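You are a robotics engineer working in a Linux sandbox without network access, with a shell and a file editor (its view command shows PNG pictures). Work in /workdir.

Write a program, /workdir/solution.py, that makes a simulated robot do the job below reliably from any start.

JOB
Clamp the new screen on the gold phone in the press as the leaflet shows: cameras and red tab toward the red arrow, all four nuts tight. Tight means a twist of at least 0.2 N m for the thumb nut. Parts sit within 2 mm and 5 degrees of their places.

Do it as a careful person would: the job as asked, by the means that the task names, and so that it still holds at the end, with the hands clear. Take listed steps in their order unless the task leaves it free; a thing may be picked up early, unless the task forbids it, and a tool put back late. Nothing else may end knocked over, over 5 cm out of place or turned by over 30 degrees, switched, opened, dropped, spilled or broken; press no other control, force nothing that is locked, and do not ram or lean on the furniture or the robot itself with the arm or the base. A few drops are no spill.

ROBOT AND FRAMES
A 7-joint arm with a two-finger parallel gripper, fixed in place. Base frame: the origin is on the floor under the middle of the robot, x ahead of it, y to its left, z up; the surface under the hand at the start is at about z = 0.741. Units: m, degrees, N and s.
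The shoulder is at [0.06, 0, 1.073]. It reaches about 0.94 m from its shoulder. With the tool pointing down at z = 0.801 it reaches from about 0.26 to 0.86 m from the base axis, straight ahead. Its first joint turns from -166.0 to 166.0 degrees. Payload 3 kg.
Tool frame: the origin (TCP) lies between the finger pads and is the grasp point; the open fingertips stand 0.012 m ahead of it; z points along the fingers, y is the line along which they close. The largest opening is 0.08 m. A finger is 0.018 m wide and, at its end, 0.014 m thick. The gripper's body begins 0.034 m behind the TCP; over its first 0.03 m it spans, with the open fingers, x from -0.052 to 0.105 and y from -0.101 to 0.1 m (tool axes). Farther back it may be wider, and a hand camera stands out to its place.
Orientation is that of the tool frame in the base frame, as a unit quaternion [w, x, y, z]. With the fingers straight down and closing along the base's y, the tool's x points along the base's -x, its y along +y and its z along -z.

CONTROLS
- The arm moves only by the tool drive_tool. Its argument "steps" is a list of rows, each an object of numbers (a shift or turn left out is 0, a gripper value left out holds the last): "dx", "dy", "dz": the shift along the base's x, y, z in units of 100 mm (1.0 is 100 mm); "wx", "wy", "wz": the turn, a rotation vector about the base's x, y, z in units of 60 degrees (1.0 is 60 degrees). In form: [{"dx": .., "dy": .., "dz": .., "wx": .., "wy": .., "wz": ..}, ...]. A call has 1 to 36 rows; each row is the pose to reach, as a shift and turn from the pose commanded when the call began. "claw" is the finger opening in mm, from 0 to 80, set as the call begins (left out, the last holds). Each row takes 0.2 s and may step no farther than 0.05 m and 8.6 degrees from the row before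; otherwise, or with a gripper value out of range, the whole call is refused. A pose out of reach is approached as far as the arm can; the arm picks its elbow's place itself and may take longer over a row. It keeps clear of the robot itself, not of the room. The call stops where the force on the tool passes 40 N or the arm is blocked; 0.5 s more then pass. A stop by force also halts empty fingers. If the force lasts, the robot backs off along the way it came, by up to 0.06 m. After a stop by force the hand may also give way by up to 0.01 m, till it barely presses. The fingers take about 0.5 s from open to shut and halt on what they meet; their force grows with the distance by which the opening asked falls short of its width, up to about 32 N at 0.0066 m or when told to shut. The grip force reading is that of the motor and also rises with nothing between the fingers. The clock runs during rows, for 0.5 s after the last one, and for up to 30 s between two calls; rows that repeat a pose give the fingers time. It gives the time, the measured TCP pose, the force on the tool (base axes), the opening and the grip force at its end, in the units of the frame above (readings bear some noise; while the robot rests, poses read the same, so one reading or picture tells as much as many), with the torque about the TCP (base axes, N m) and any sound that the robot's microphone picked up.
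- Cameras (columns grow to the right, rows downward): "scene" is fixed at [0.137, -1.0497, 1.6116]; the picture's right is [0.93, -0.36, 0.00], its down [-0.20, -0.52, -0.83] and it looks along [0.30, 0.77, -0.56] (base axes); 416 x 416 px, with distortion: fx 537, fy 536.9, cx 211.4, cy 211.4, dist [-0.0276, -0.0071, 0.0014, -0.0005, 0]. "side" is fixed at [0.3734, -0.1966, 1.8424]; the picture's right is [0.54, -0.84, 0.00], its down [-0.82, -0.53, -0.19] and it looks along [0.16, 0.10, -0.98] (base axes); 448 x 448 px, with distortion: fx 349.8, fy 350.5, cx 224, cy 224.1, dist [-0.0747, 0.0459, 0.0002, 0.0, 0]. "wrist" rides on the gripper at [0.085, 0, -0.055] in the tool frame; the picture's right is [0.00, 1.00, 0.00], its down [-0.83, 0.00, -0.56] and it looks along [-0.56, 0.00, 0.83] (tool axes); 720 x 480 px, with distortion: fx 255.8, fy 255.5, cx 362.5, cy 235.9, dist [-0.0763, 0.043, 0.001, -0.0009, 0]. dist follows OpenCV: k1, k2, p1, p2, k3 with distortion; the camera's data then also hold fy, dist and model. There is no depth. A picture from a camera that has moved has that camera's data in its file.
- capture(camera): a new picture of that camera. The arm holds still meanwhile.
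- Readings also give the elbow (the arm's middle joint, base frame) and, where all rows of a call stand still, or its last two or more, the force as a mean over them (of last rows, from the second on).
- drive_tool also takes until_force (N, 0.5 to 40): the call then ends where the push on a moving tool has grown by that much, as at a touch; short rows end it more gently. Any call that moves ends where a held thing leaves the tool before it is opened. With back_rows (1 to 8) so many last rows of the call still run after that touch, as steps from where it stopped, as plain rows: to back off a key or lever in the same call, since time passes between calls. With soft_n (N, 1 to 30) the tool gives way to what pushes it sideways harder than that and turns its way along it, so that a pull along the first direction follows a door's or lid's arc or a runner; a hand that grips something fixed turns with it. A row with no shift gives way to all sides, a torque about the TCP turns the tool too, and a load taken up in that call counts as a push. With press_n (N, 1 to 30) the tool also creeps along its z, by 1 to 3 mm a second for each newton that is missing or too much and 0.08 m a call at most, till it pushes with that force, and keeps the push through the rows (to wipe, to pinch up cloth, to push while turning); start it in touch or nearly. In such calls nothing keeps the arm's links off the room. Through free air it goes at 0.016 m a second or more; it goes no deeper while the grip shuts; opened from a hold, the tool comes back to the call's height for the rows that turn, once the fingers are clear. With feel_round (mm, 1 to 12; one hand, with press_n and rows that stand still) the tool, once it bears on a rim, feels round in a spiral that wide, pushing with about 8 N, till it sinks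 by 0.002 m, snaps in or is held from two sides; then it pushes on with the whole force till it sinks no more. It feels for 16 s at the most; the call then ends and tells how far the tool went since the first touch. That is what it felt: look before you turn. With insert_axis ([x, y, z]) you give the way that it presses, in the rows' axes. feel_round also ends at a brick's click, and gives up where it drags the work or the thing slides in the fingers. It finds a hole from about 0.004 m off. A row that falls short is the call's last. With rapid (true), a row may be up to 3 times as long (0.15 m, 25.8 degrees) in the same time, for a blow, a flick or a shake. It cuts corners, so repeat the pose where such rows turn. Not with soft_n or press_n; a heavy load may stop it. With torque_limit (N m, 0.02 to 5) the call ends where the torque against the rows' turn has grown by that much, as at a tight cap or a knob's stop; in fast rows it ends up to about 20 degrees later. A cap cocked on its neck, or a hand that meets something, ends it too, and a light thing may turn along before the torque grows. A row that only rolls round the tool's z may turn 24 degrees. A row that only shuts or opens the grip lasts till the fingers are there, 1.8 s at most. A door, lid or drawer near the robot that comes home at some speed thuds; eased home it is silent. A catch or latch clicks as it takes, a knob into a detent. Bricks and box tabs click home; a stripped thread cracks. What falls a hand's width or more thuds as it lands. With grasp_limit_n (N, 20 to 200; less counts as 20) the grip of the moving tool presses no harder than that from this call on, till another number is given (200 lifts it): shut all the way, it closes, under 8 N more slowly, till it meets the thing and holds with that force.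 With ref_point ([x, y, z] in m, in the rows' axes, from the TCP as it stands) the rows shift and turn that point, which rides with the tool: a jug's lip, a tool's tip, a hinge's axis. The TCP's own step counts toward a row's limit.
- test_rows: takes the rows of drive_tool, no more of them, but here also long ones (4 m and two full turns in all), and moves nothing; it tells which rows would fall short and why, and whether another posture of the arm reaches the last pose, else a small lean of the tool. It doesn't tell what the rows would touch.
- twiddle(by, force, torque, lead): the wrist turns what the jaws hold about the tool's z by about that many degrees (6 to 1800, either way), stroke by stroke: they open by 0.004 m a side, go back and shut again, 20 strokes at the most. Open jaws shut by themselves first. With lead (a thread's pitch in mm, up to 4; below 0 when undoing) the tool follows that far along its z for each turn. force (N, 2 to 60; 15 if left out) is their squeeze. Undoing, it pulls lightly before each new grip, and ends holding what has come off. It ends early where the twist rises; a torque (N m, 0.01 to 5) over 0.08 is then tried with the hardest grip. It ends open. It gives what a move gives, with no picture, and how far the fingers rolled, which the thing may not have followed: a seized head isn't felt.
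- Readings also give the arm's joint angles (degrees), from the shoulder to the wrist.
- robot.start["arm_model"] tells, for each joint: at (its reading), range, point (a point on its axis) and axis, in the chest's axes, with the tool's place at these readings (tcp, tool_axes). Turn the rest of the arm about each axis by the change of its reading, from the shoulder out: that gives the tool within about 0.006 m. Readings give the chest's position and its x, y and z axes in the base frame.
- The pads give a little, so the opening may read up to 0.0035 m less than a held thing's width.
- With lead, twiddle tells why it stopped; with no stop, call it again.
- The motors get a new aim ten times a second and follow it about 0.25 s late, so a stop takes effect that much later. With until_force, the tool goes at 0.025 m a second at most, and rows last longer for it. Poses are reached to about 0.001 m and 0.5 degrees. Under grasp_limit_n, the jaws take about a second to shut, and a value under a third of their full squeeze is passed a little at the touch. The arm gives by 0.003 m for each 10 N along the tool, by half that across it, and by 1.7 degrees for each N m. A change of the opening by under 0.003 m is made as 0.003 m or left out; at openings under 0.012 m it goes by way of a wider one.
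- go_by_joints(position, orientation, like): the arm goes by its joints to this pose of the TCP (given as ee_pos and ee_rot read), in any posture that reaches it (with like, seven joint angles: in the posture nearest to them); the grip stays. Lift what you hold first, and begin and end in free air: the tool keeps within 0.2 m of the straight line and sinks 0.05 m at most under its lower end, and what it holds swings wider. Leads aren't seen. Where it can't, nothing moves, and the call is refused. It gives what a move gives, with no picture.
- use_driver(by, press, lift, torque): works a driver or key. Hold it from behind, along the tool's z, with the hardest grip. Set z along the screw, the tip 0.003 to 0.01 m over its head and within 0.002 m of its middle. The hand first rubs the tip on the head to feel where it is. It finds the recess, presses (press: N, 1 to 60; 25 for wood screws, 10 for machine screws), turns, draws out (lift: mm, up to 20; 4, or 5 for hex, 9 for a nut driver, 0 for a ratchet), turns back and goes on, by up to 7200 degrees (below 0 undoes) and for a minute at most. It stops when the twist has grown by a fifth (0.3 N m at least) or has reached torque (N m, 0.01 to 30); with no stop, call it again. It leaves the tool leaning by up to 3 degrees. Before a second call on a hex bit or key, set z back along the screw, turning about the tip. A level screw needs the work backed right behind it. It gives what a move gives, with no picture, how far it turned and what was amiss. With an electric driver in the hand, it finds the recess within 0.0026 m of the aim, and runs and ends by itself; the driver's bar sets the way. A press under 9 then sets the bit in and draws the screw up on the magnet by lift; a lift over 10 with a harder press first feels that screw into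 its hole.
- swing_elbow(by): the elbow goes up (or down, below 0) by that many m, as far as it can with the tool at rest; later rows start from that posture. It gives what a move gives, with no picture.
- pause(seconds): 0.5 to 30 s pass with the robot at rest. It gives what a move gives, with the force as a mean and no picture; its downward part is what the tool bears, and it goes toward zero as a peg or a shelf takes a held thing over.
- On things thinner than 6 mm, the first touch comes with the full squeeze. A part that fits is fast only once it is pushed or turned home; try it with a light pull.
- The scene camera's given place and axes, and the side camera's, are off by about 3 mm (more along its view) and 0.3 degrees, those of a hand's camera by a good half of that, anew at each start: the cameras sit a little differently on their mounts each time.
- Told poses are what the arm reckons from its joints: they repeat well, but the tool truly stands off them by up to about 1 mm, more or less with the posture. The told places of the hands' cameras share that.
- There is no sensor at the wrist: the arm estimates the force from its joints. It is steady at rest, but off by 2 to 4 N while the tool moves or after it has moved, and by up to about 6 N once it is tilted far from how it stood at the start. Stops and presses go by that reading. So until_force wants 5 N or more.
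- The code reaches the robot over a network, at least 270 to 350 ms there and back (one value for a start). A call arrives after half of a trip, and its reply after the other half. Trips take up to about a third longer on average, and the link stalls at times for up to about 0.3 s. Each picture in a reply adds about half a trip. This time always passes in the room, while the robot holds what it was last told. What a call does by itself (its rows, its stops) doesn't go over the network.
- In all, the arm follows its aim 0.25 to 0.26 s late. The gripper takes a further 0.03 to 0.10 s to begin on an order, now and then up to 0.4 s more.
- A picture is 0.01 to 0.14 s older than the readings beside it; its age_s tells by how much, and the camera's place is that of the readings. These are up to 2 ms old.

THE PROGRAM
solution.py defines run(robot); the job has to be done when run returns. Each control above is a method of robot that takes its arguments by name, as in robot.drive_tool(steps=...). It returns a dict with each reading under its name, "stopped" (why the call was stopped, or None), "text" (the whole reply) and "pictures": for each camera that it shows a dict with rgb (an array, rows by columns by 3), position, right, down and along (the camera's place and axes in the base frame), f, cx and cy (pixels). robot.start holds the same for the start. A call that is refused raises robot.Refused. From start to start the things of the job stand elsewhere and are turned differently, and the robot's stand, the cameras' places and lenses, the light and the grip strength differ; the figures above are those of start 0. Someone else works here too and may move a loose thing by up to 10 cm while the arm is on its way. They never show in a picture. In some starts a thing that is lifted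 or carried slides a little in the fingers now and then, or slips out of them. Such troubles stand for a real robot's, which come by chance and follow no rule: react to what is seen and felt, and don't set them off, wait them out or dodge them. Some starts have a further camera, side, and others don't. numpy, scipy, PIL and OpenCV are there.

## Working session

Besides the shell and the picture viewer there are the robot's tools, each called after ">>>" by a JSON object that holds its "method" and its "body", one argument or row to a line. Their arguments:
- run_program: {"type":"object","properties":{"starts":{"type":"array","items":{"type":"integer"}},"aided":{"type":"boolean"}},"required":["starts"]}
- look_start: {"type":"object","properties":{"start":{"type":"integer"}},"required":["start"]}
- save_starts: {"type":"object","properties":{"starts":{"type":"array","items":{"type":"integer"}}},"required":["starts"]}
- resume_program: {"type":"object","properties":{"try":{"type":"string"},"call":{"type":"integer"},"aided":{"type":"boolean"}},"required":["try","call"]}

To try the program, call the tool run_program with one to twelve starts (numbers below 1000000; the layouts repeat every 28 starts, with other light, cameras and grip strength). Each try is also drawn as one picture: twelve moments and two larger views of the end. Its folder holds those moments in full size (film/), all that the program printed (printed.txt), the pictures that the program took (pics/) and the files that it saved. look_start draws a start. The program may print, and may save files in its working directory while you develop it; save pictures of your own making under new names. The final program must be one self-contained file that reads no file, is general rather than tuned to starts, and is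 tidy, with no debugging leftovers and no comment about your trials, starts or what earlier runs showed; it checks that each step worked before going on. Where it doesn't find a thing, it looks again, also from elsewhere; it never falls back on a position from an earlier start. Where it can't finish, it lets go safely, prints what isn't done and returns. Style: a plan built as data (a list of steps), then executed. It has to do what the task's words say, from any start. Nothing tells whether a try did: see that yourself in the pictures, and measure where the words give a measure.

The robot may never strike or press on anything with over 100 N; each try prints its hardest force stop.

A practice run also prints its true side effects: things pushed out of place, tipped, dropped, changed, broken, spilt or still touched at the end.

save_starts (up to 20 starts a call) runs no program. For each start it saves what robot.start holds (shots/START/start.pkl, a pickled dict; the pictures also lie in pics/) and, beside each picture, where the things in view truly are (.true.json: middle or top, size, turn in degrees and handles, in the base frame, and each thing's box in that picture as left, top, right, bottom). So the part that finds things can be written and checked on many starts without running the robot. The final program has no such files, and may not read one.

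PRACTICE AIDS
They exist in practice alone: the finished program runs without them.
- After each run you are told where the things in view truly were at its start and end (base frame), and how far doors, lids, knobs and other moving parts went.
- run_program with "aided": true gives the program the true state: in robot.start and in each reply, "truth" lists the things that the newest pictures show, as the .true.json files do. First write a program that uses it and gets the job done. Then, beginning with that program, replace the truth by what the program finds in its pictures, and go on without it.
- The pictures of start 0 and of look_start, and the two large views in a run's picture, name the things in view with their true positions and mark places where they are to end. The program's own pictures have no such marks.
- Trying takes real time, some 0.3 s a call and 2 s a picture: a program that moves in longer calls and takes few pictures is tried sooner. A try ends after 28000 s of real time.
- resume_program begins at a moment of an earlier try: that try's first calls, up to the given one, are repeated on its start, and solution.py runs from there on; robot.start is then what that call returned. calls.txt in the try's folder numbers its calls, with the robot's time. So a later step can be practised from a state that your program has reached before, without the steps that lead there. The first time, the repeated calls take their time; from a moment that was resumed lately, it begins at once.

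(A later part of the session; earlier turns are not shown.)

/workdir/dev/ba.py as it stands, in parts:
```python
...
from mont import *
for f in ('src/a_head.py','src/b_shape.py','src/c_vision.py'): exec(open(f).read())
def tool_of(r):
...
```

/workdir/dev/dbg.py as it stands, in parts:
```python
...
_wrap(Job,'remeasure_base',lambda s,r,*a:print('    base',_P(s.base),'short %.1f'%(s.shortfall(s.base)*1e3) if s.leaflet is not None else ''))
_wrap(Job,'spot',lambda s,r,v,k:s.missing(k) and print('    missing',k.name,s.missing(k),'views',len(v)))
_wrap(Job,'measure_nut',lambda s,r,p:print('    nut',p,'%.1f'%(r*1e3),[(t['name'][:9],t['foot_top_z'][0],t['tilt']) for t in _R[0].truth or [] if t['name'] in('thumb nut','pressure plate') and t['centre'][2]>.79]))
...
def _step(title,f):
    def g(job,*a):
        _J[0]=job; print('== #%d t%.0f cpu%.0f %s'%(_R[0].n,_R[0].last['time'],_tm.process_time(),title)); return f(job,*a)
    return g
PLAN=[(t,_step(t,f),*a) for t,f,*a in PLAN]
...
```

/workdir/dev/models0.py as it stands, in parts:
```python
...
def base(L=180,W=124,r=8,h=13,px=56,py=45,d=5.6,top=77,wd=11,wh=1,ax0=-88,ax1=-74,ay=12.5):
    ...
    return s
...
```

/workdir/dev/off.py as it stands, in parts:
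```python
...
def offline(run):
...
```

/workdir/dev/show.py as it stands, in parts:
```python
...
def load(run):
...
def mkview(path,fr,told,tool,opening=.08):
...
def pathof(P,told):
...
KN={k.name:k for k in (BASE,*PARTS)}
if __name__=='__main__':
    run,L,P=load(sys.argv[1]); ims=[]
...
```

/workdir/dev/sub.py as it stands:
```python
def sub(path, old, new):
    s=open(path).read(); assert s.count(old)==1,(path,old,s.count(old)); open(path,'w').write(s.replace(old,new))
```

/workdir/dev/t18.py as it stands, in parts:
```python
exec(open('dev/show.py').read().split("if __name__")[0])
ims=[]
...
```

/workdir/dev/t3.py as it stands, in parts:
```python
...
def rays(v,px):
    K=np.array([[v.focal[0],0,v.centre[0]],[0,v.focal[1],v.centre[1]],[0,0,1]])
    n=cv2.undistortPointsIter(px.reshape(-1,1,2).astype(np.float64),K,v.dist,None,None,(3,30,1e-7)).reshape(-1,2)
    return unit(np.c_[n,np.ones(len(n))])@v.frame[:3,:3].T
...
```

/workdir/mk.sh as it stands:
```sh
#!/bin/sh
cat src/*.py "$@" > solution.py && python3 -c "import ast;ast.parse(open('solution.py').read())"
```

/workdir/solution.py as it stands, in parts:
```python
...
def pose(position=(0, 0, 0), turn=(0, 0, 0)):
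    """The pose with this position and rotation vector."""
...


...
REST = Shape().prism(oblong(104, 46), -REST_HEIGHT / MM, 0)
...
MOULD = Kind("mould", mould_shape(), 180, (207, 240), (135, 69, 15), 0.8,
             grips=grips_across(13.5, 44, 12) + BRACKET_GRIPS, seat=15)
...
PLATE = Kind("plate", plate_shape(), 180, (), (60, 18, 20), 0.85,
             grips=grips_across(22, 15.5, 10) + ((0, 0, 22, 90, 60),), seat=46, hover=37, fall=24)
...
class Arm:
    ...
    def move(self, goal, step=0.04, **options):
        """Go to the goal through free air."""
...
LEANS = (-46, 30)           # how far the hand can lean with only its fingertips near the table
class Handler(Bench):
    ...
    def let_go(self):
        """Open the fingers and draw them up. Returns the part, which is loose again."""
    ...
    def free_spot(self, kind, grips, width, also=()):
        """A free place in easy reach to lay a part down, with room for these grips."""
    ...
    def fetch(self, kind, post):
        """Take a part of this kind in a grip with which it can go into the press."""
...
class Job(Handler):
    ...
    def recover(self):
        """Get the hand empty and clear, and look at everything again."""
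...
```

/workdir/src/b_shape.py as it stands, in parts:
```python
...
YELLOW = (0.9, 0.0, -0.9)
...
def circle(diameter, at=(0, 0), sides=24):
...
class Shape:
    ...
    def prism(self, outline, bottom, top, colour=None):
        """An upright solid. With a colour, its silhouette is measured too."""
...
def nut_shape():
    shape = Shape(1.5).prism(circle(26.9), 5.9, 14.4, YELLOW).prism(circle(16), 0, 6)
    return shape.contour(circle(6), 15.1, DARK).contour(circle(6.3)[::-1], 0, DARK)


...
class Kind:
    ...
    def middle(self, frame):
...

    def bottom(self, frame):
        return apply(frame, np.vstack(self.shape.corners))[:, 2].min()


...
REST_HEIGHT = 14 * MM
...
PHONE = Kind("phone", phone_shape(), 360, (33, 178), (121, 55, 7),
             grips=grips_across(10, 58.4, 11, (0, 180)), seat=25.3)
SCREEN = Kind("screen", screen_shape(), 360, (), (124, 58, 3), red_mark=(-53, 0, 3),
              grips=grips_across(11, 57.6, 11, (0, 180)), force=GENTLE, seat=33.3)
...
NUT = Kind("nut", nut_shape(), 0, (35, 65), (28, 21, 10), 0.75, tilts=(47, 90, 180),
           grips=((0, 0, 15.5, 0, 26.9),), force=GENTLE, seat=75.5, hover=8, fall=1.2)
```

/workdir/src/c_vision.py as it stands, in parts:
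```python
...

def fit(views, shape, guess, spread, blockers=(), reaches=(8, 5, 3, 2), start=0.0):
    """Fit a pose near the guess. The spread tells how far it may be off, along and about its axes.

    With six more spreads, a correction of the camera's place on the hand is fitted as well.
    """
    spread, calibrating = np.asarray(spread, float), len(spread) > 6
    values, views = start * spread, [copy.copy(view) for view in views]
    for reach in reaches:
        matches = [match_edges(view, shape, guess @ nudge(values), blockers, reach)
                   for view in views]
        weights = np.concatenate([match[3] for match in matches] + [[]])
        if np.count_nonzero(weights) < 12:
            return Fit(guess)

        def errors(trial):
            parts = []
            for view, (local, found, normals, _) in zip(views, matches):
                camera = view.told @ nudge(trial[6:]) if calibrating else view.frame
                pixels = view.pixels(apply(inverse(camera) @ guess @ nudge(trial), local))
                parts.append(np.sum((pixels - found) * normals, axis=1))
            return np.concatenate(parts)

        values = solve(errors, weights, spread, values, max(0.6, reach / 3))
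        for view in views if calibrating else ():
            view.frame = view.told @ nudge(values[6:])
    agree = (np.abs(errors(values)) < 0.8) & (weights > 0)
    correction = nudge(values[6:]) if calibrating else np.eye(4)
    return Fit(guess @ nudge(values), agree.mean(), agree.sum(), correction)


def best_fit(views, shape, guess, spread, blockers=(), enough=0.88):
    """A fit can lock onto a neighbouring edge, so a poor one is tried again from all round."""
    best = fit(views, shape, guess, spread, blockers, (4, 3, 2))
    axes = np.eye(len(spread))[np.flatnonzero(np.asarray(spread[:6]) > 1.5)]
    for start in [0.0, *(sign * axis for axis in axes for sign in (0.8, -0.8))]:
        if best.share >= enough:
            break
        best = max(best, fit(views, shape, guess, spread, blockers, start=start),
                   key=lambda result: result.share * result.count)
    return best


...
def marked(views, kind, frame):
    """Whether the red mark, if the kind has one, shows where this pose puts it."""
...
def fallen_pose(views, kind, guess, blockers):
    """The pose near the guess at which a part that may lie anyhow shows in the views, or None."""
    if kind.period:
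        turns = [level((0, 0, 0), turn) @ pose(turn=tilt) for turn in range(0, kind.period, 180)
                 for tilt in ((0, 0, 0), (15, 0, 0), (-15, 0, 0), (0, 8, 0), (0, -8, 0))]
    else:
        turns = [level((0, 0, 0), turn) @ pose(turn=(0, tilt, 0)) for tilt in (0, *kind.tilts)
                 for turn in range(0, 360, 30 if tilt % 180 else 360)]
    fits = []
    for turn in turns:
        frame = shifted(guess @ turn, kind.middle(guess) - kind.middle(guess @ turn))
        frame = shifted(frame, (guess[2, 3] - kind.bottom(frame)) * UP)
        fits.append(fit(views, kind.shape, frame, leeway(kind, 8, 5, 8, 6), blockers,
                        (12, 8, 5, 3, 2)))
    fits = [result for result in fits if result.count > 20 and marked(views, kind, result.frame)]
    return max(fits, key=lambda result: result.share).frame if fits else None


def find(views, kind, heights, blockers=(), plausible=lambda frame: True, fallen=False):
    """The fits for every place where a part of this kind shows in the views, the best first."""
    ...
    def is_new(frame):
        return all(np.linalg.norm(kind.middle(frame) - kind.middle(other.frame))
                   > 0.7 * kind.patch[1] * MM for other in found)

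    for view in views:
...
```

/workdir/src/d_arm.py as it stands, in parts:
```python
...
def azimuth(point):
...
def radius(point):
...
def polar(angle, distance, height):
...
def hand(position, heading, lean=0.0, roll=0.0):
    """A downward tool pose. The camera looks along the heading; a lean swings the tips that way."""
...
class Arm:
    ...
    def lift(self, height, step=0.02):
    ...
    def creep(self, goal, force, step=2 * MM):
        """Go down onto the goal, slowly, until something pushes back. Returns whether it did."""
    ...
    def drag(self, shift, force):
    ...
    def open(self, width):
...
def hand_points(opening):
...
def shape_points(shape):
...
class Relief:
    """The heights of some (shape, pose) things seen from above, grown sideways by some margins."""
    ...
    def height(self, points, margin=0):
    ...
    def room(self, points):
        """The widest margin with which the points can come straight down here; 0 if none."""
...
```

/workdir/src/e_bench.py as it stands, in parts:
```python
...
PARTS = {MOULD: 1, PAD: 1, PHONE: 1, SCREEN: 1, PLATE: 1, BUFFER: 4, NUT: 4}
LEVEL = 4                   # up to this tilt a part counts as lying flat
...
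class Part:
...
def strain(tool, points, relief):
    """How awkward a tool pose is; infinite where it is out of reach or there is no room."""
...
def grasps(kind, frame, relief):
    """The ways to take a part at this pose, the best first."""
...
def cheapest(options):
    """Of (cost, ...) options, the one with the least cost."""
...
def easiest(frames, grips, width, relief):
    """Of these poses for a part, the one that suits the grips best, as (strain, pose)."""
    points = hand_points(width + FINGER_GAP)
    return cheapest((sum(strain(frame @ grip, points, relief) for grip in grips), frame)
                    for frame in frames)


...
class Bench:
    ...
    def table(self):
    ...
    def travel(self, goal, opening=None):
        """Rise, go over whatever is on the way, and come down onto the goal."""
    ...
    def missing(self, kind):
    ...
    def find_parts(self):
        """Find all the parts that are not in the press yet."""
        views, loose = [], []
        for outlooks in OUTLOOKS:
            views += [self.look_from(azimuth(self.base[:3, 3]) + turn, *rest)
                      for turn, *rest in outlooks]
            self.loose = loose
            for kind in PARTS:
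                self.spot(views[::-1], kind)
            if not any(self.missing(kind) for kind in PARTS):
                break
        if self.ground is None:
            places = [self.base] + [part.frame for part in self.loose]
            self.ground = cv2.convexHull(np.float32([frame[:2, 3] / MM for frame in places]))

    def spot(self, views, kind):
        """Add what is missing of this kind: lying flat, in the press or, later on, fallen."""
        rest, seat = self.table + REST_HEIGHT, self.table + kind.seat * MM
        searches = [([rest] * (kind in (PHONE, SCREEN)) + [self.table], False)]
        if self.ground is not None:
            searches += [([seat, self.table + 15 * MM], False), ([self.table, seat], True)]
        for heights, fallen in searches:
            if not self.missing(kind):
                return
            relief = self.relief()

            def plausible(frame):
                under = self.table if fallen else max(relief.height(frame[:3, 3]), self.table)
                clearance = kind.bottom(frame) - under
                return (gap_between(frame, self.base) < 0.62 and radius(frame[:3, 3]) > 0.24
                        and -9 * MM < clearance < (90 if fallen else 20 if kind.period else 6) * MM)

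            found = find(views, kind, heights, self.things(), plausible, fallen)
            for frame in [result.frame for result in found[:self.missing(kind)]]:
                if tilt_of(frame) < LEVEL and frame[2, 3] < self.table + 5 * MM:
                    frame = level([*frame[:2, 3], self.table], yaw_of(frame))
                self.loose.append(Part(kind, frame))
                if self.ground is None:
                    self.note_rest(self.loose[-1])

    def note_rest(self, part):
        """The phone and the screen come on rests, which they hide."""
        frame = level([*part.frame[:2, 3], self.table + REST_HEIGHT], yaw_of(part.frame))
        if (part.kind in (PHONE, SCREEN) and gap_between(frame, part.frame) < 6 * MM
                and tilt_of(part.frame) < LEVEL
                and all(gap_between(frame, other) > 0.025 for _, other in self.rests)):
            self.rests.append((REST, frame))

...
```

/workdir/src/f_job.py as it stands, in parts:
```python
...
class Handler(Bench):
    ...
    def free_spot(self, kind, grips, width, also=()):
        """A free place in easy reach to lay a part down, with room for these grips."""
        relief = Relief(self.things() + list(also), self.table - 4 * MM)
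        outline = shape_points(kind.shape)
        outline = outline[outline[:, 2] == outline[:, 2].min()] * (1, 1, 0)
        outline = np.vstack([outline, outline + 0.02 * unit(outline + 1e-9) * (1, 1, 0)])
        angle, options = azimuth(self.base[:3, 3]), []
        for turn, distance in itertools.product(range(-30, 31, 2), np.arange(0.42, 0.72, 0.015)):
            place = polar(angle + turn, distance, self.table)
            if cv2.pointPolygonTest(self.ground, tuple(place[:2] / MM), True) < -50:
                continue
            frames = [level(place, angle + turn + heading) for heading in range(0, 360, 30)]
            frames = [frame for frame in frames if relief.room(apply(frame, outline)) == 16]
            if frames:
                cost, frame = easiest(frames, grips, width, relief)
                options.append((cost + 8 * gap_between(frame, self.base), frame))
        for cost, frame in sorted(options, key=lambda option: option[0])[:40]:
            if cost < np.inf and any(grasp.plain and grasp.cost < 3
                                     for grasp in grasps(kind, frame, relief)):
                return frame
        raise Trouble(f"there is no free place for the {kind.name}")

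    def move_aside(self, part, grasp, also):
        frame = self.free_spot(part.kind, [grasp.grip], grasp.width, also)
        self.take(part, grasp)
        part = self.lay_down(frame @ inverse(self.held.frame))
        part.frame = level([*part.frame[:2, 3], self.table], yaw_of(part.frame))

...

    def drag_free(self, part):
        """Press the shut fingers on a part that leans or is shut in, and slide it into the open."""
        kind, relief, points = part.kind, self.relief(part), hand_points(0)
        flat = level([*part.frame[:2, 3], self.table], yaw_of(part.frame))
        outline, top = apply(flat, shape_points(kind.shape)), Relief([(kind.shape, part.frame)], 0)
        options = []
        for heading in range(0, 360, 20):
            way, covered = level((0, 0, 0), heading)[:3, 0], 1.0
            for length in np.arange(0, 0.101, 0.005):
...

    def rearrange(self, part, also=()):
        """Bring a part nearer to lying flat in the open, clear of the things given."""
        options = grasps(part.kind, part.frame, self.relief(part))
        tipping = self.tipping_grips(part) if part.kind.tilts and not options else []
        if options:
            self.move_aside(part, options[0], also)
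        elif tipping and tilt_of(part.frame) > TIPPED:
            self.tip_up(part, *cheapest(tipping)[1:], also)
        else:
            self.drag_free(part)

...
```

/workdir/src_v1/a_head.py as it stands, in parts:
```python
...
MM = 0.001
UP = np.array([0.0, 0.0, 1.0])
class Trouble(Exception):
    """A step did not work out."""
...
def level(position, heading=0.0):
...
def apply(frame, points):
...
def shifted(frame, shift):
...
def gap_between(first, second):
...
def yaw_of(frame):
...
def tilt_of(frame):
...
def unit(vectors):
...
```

View /workdir/view/a.png

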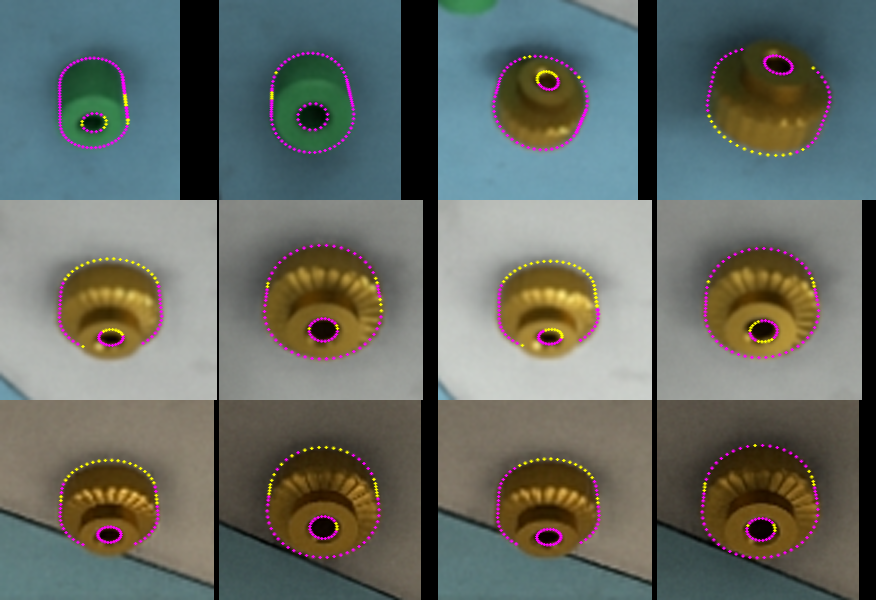

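```bash
cd /workdir && python3 - <<'E'
import sys; sys.path.insert(0,'dev')
from sub import sub
sub('src/b_shape.py','.prism(circle(16), 0, 6)','.prism(circle(16), 0, 6, YELLOW)')
sub('src/c_vision.py','''    fits = [result for result in fits if result.count > 20 and marked(views, kind, result.frame)]
''','''    fits = [result for result in fits if result.count > 20 and marked(views, kind, result.frame)
            and kind.bottom(result.frame) > guess[2, 3] - 9 * MM]
''')
e='src/e_bench.py'
s=open(e).read(); a=s.index('            self.loose = loose\n'); z=s.index('    def note_rest')
s=s[:a]+'''            self.loose = loose
            for way, kind in itertools.product(ways, PARTS):
                if self.missing(kind):
                    self.spot(views[::-1], kind, way)
            if not any(self.missing(kind) for kind in PARTS):
                break
        if self.ground is None:
            places = [self.base] + [part.frame for part in self.loose]
            self.ground = cv2.convexHull(np.float32([frame[:2, 3] / MM for frame in places]))

    def spot(self, views, kind, way):
        """Add the missing parts of this kind that lie in this way."""
        heights = {"flat": [REST_HEIGHT] * (kind in (PHONE, SCREEN)) + [0],
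                   "fallen": [0], "raised": [kind.seat * MM, 15 * MM],
                   "askew": [kind.seat * MM]}[way]
        relief, tilted = self.relief(), way in ("fallen", "askew")
        known = [part.frame for part in self.loose if part.kind is kind]
        known += [self.base @ seat for (other, _), seat in self.fitted.items() if other is kind]

        def plausible(frame):
            clearance = kind.bottom(frame) - self.table
            if not tilted:
                clearance -= max(relief.height(frame[:3, 3]) - self.table, 0)
            return (gap_between(frame, self.base) < 0.62 and radius(frame[:3, 3]) > 0.24
                    and -9 * MM < clearance < (90 if tilted else 20 if kind.period else 6) * MM
                    and all(kind.apart(frame, other) for other in known))

        found = find(views, kind, self.table + np.array(heights), self.things(), plausible, tilted)
        for frame in [result.frame for result in found[:self.missing(kind)]]:
            if tilt_of(frame) < LEVEL and frame[2, 3] < self.table + 5 * MM:
                frame = level([*frame[:2, 3], self.table], yaw_of(frame))
            self.loose.append(Part(kind, frame))
            if self.ground is None:
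                self.note_rest(self.loose[-1])

'''+s[z:]
s=s.replace('''        views, loose = [], []
''','''        views, loose = [], []
        ways = ["flat"] if self.ground is None else ["flat", "fallen", "raised", "askew"]
''')
open(e,'w').write(s)
sub('src/b_shape.py','''    def bottom(self''','''    def apart(self, frame, other):
        """Whether two parts of this kind can lie at these poses."""
        return np.linalg.norm(self.middle(frame) - self.middle(other)) > 0.7 * self.patch[1] * MM

    def bottom(self''')
sub('src/c_vision.py','''        return all(np.linalg.norm(kind.middle(frame) - kind.middle(other.frame))
                   > 0.7 * kind.patch[1] * MM for other in found)
''','''        return all(kind.apart(frame, other.frame) for other in found)
''')
f='src/f_job.py'
s=open(f).read(); a=s.index('        angle, options = azimuth(self.base[:3, 3]), []'); z=s.index('    def move_aside')
s=s[:a]+'''        places = [polar(azimuth(self.base[:3, 3]) + turn, distance, self.table)
                  for turn in range(-30, 31, 2) for distance in np.arange(0.42, 0.72, 0.015)]
        remoteness = 8 * np.linalg.norm(places - self.base[:3, 3], axis=1)
        least, best = np.inf, None
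        for index in np.argsort(remoteness):
            place = places[index]
            if remoteness[index] + len(grips) > least:
                break
            if cv2.pointPolygonTest(self.ground, tuple(place[:2] / MM), True) < -50:
                continue
            frames = [level(place, azimuth(place) + heading) for heading in range(0, 360, 30)]
            frames = [frame for frame in frames if relief.room(apply(frame, outline)) == 16]
            cost, frame = easiest(frames, grips, width, relief)
            if cost + remoteness[index] < least and any(grasp.plain and grasp.cost < 3
                                                        for grasp in grasps(kind, frame, relief)):
                least, best = cost + remoteness[index], frame
        if best is None:
            raise Trouble(f"there is no free place for the {kind.name}")
        return best

'''+s[z:]
a=s.index('    def drag_free'); z=s.index('    def rearrange')
s=s[:a]+'''    def slides(self, part, flat):
        """The shifts that take a part off what it leans on and into nothing else, the best first."""
        outline = apply(flat, shape_points(part.kind.shape))
        things = self.things(part)
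        apart = [thing for thing in things if Relief([thing], 0, ()).height(outline).max() == 0]
        relief, others = Relief(things, 0, (3,)), Relief(apart, 0, ())
        options = []
        for heading in range(0, 360, 10):
            way = (flat @ level((0, 0, 0), heading))[:3, 0]
            downhill = way @ part.frame[:3, 2]
            for length in np.arange(0.005, 0.16, 0.005) if downhill > -0.03 else ():
                if others.height(outline + length * way).any():
                    break
                if length > 0.02 and not relief.height(outline + length * way, 3).any():
                    options.append((length - 0.1 * downhill, length * way))
        return [shift for _, shift in sorted(options, key=lambda option: option[0])]

    def drag_free(self, part):
        """Press the shut fingers on a part that leans or is shut in, and slide it into the open."""
        kind, relief, points = part.kind, self.relief(part), hand_points(0)
        flat = level([*part.frame[:2, 3], self.table], yaw_of(part.frame))
        for shift in self.slides(part, flat)[::2]:
            place = kind.middle(part.frame) + (0.012 if kind.period else 0) * unit(shift)
            place[2] = Relief([(kind.shape, part.frame)], 0).height(place, 6) + 12 * MM
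            cost, tool = easiest([hand(place, heading) for heading in range(0, 360, 30)],
                                 [np.eye(4)], 0, relief)
            cost += strain(shifted(tool, shift), points, relief)
            if cost < np.inf and grasps(kind, shifted(flat, shift), relief):
                self.travel(shifted(tool, 0.02 * UP), 0)
                if not self.arm.creep(shifted(tool, -0.01 * UP), 6):
                    raise Trouble(f"the fingers do not find the {kind.name}")
                self.arm.drag(shift, 8)
                self.arm.lift(0.05, 0.015)
                part.frame = shifted(flat, shift)
                return
        raise Trouble(f"the hand cannot get at the {kind.name}")

'''+s[z:]
open(f,'w').write(s)
sub(e,'''    return cheapest((sum(strain(frame @ grip, points, relief) for grip in grips), frame)
                    for frame in frames)
''','''    return cheapest([(sum(strain(frame @ grip, points, relief) for grip in grips), frame)
                     for frame in frames] or [(np.inf, None)])
''')
sub('dev/dbg.py',"lambda s,r,v,k:s.missing(k) and print('    missing',k.name,s.missing(k),'views',len(v))","lambda s,r,v,k,w:(s.missing(k) or w!='flat') and print('    missing',k.name,s.missing(k),'views',len(v),w,'cpu%.0f'%_tm.process_time())")
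E
python3 dev/t18.py; python3 dev/t16.py | sed 's/np.float64//g;s/np.int64//g' | grep nut | cut -c1-170; python3 dev/t14.py | grep nut | cut -c1-100 | awk '{print $(NF-5)}' | tr '\n' ' '
```

```text
021_start58 28 [(0.88, 175, 1, [707.0, -149.0, 750.0])] [([0.708, -0.15, 0.75], 0)]
021_start58 35 [(0.71, 119, 92, [597.0, -128.0, 753.0])] [([0.594, -0.129, 0.755], 90)]
021_start58 39 [(0.81, 136, 177, [522.0, 135.0, 742.0])] [([0.521, 0.134, 0.747], 180)]
021_start58 49 [(0.75, 126, 176, [521.0, 134.0, 743.0])] [([0.521, 0.134, 0.747], 180)]
021_start57 40 [(0.7, 118, 177, [447.0, -159.0, 745.0])] []
021_start57 50 [(0.84, 140, 176, [449.0, -158.0, 743.0])] []
017 73 nut true tilt 0 plain 0.95 z742.0 [((0.95), (162), 1, [-0.0, -1.0, 3.0])] {0: 0.96, 45: 0.35, 90: 0.57, 180: 0.61} 1.3s
017 78 nut true tilt 0 plain 0.97 z741.8 [((0.98), (169), 1, [0.0, 1.0, 3.0])] {0: 0.98, 45: 0.33, 90: 0.59, 180: 0.6} 1.3s
017 88 nut true tilt 0 plain 0.94 z740.1 [((0.96), (162), 1, [0.0, -0.0, 3.0])] {0: 0.97, 45: 0.48, 90: 0.49, 180: 0.65} 1.2s
017 98 nut true tilt 180 plain 0.68 z737.9 [((0.92), (155), 177, [1.0, -0.0, -3.0])] {0: 0.68, 45: 0.61, 90: 0.58, 135: 0.5, 180: 0.92} 1.6s
017 110 nut true tilt 180 plain 0.62 z738.0 [((0.93), (155), 177, [1.0, -0.0, -3.0])] {0: 0.64, 45: 0.59, 90: 0.55, 135: 0.54, 180: 0.93} 1.4s
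017 122 nut true tilt 180 plain 0.58 z738.4 [((0.88), (148), 177, [0.0, -0.0, -3.0])] {0: 0.63, 45: 0.61, 90: 0.59, 135: 0.53, 180: 0.88} 1.5s
019_start3 89 nut true tilt 0 plain 0.90 z743.2 [((0.9), (152), 2, [-2.0, -2.0, 5.0])] {0: 0.9, 45: 0.46, 90: 0.52, 180: 0.62} 1.2s
019_start3 108 nut true tilt 0 plain 0.94 z741.9 [((0.93), (158), 1, [-0.0, 0.0, 3.0])] {0: 0.96, 45: 0.46, 90: 0.33, 180: 0.61} 1.2s
019_start3 113 nut true tilt 0 plain 0.98 z740.0 [((0.98), (163), 1, [0.0, 0.0, 3.0])] {0: 0.98, 45: 0.49, 90: 0.47, 180: 0.68} 1.2s
019_start3 118 nut true tilt 0 plain 0.92 z742.9 [((0.9), (152), 2, [-1.0, -1.0, 4.0])] {0: 0.92, 45: 0.36, 90: 0.53, 180: 0.65} 1.2s
019_start3 123 nut true tilt 0 plain 0.86 z742.5 [((0.85), (143), 2, [0.0, -1.0, 4.0])] {0: 0.86, 45: 0.36, 90: 0.4, 180: 0.48} 1.3s
018 67 nut true tilt 0 plain 0.93 z741.4 [((0.94), (160), 1, [1.0, -0.0, 2.0])] {0: 0.95, 45: 0.4, 90: 0.45, 180: 0.58} 1.2s
018 71 nut true tilt 0 plain 0.98 z740.8 [((0.98), (163), 0, [1.0, -0.0, 2.0])] {0: 0.98, 45: 0.37, 90: 0.54, 180: 0.59} 1.2s
018 75 nut true tilt 0 plain 0.97 z739.3 [((0.97), (171), 1, [1.0, -0.0, 2.0])] {0: 0.98, 45: 0.5, 90: 0.53, 180: 0.65} 1.2s
018 79 nut true tilt 0 plain 0.95 z741.2 [((0.96), (165), 1, [1.0, 0.0, 2.0])] {0: 0.96, 45: 0.39, 90: 0.55, 135: 0.42, 180: 0.63} 1.2s
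018 83 nut true tilt 0 plain 0.79 z743.3 [((0.77), (130), 3, [-1.0, -1.0, 5.0])] {0: 0.79, 45: 0.3, 90: 0.52, 180: 0.6} 1.2s
018 87 nut true tilt 0 plain 0.96 z741.1 [((0.95), (168), 0, [0.0, 0.0, 2.0])] {0: 0.96, 45: 0.39, 90: 0.54, 180: 0.6} 1.2s
free free free free free 0.98 0.50 0.40 0.50 free free 1.00 1.00 free 1.00 free free free free 1.00 free 0.94 free 1.00 1.00 0.94 
```

```bash
cd /workdir && cat > dev/t19.py <<'E'
src=open('dev/show.py').read().split("if __name__")[0]; exec(src)
code=open('src/c_vision.py').read(); a=code.index('def fit('); b=code.index('def best_fit')
for tol in (0.8,1.3):
  exec(code[a:b].replace('< 0.8)','< %f)'%tol)); _f=fit; LOG=[]
  def fit(*a,_f=_f,**k):
    r=_f(*a,**k); LOG.append(r); return r
  for r in ('021_start57','021_start58','021_start61'):
    run,L,P=load(r); out=[]
    for e in [e for e in L if e[0]=='measure' and e[3]==['nut']]:
      V=[mkview(pathof(P,vv[1]),*vv) for vv in e[2]]; K=NUT; LOG.clear()
      F=find(V,K,[.740],(),lambda f:gap_between(f,e[4])<.04,True)
      cl={}
      for x in LOG:
        if x.count>20 and K.bottom(x.frame)>.731: k=int(round(tilt_of(x.frame)/45)*45); cl[k]=max(cl.get(k,0),round(float(x.share),2))
      c=sorted(cl.items(),key=lambda i:-i[1]); out.append('%d:%.2f/%d:%.2f'%(*c[0],*c[1]))
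    print(tol,r,out)
E
python3 dev/t19.py
```

```text
0.8 021_start57 ['0:0.96/180:0.61', '90:0.85/45:0.60', '180:0.71/0:0.49', '180:0.84/0:0.43', '0:0.94/180:0.60', '0:0.82/90:0.62']
0.8 021_start58 ['0:0.93/180:0.58', '90:0.77/45:0.60', '180:0.79/0:0.49', '180:0.81/0:0.52', '180:0.74/0:0.40', '90:0.97/45:0.57', '0:0.83/180:0.49']
0.8 021_start61 ['0:0.90/90:0.59', '90:0.74/180:0.30', '180:0.75/0:0.46', '180:0.73/90:0.54', '0:0.91/180:0.56', '0:0.96/180:0.65']
1.3 021_start57 ['0:0.99/180:0.77', '90:0.96/45:0.76', '180:0.86/45:0.64', '180:0.97/0:0.60', '0:0.96/180:0.72', '0:0.95/90:0.75']
1.3 021_start58 ['0:0.98/180:0.75', '90:0.99/45:0.71', '180:0.91/0:0.63', '180:0.92/0:0.65', '180:0.85/0:0.55', '90:1.00/0:0.65', '0:0.97/180:0.63']
1.3 021_start61 ['0:0.98/90:0.75', '90:0.89/180:0.38', '180:0.95/0:0.59', '180:0.89/90:0.64', '0:0.99/180:0.69', '0:1.00/180:0.76']
```

```bash
cd /workdir && cat > dev/x4.py <<'E'
def _lean(job):
    if min(np.hypot(*(job.base[:2,3]-p)) for p in ((.66,.083),(.669,.111)))>.004: return
    if getattr(job,'leaned',0): return
    job.fetch(SCREEN,None); part=job.taken_from@job.held.frame; rel=job.relief(); job.leaned=1
    side=max((1,-1),key=lambda s:rel.room(apply(level([*part[:2,3],job.table],yaw_of(part))@pose((0,s*.065,0)),shape_points(SCREEN.shape)*(1,1,0))))
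    job.arm.move(shifted(job.taken_from,part[:3,1]*side*.034+.006*UP)); job.let_go(); job.recover()
PLAN.insert(8,('lean',_step('lean',_lean)))
E
./mk.sh dev/dbg.py dev/x4.py; python3 -m pyflakes solution.py 2>/dev/null | head; cat > dev/t20.py <<'E'
exec(open('dev/off.py').read())
job,L,V=offline('021_start57')
e=[e for e in L if e[0]=='measure'][-1]
T=job.table
job.rests=[(REST,level((.633,.346,T+.014),-78))]
part=Part(SCREEN,e[5]); print(tilt_of(e[5]))
job.loose=[part,Part(MOULD,level((.74,.388,T),89)),Part(PHONE,level((.462,.23,T+.014),-59))]
flat=level([*part.frame[:2,3],T],yaw_of(part.frame))
t0=time.time(); S=job.slides(part,flat); print(len(S),np.round(S[:8],3),time.time()-t0)
t0=time.time(); print(job.free_spot(NUT,[hand(.0155*UP,0,e) for e in LEANS],.027)[:3,3],time.time()-t0)
t0=time.time(); print(job.free_spot(PLATE,[hand(.022*UP,0,16)],.016)[:3,3],time.time()-t0)
E
python3 dev/t20.py
```

```text
17.282069579388672
15 [[-0.022  0.118  0.   ]
 [-0.023  0.123  0.   ]
 [-0.024  0.128  0.   ]
 [-0.044  0.117  0.   ]
 [-0.025  0.133  0.   ]
 [-0.046  0.122  0.   ]
 [-0.026  0.138  0.   ]
 [-0.048  0.126  0.   ]] 0.07877302169799805
[0.49086829 0.05981237 0.74061501] 1.0759882926940918
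[0.49086829 0.05981237 0.74061501] 0.5226197242736816
```

```bash
cd /workdir && python3 - <<'E'
import sys; sys.path.insert(0,'dev')
from sub import sub
f='src/f_job.py'
sub(f,'''                if others.height(outline + length * way).any():
                    break
''','''                if (others.height(outline + length * way).any()
                        or not self.near_ground(flat[:3, 3] + length * way, 0.11)):
                    break
''')
sub(f,'''            if cv2.pointPolygonTest(self.ground, tuple(place[:2] / MM), True) < -50:
''','''            if not self.near_ground(place, 0.05):
''')
sub('src/e_bench.py','''    def spot(self''','''    def near_ground(self, place, margin):
        """Whether a place is near enough to where the parts lay to be on the table."""
        inside = cv2.pointPolygonTest(self.ground, tuple(place[:2] / MM), True) * MM
        return inside > -margin and radius(place) > 0.32

    def spot(self''')
E
python3 dev/t20.py; ./mk.sh dev/dbg.py dev/x4.py
```

```text
17.282069579388672
0 [] 0.05059218406677246
[0.49086829 0.05981237 0.74061501] 0.9577100276947021
[0.49086829 0.05981237 0.74061501] 0.5019726753234863
```

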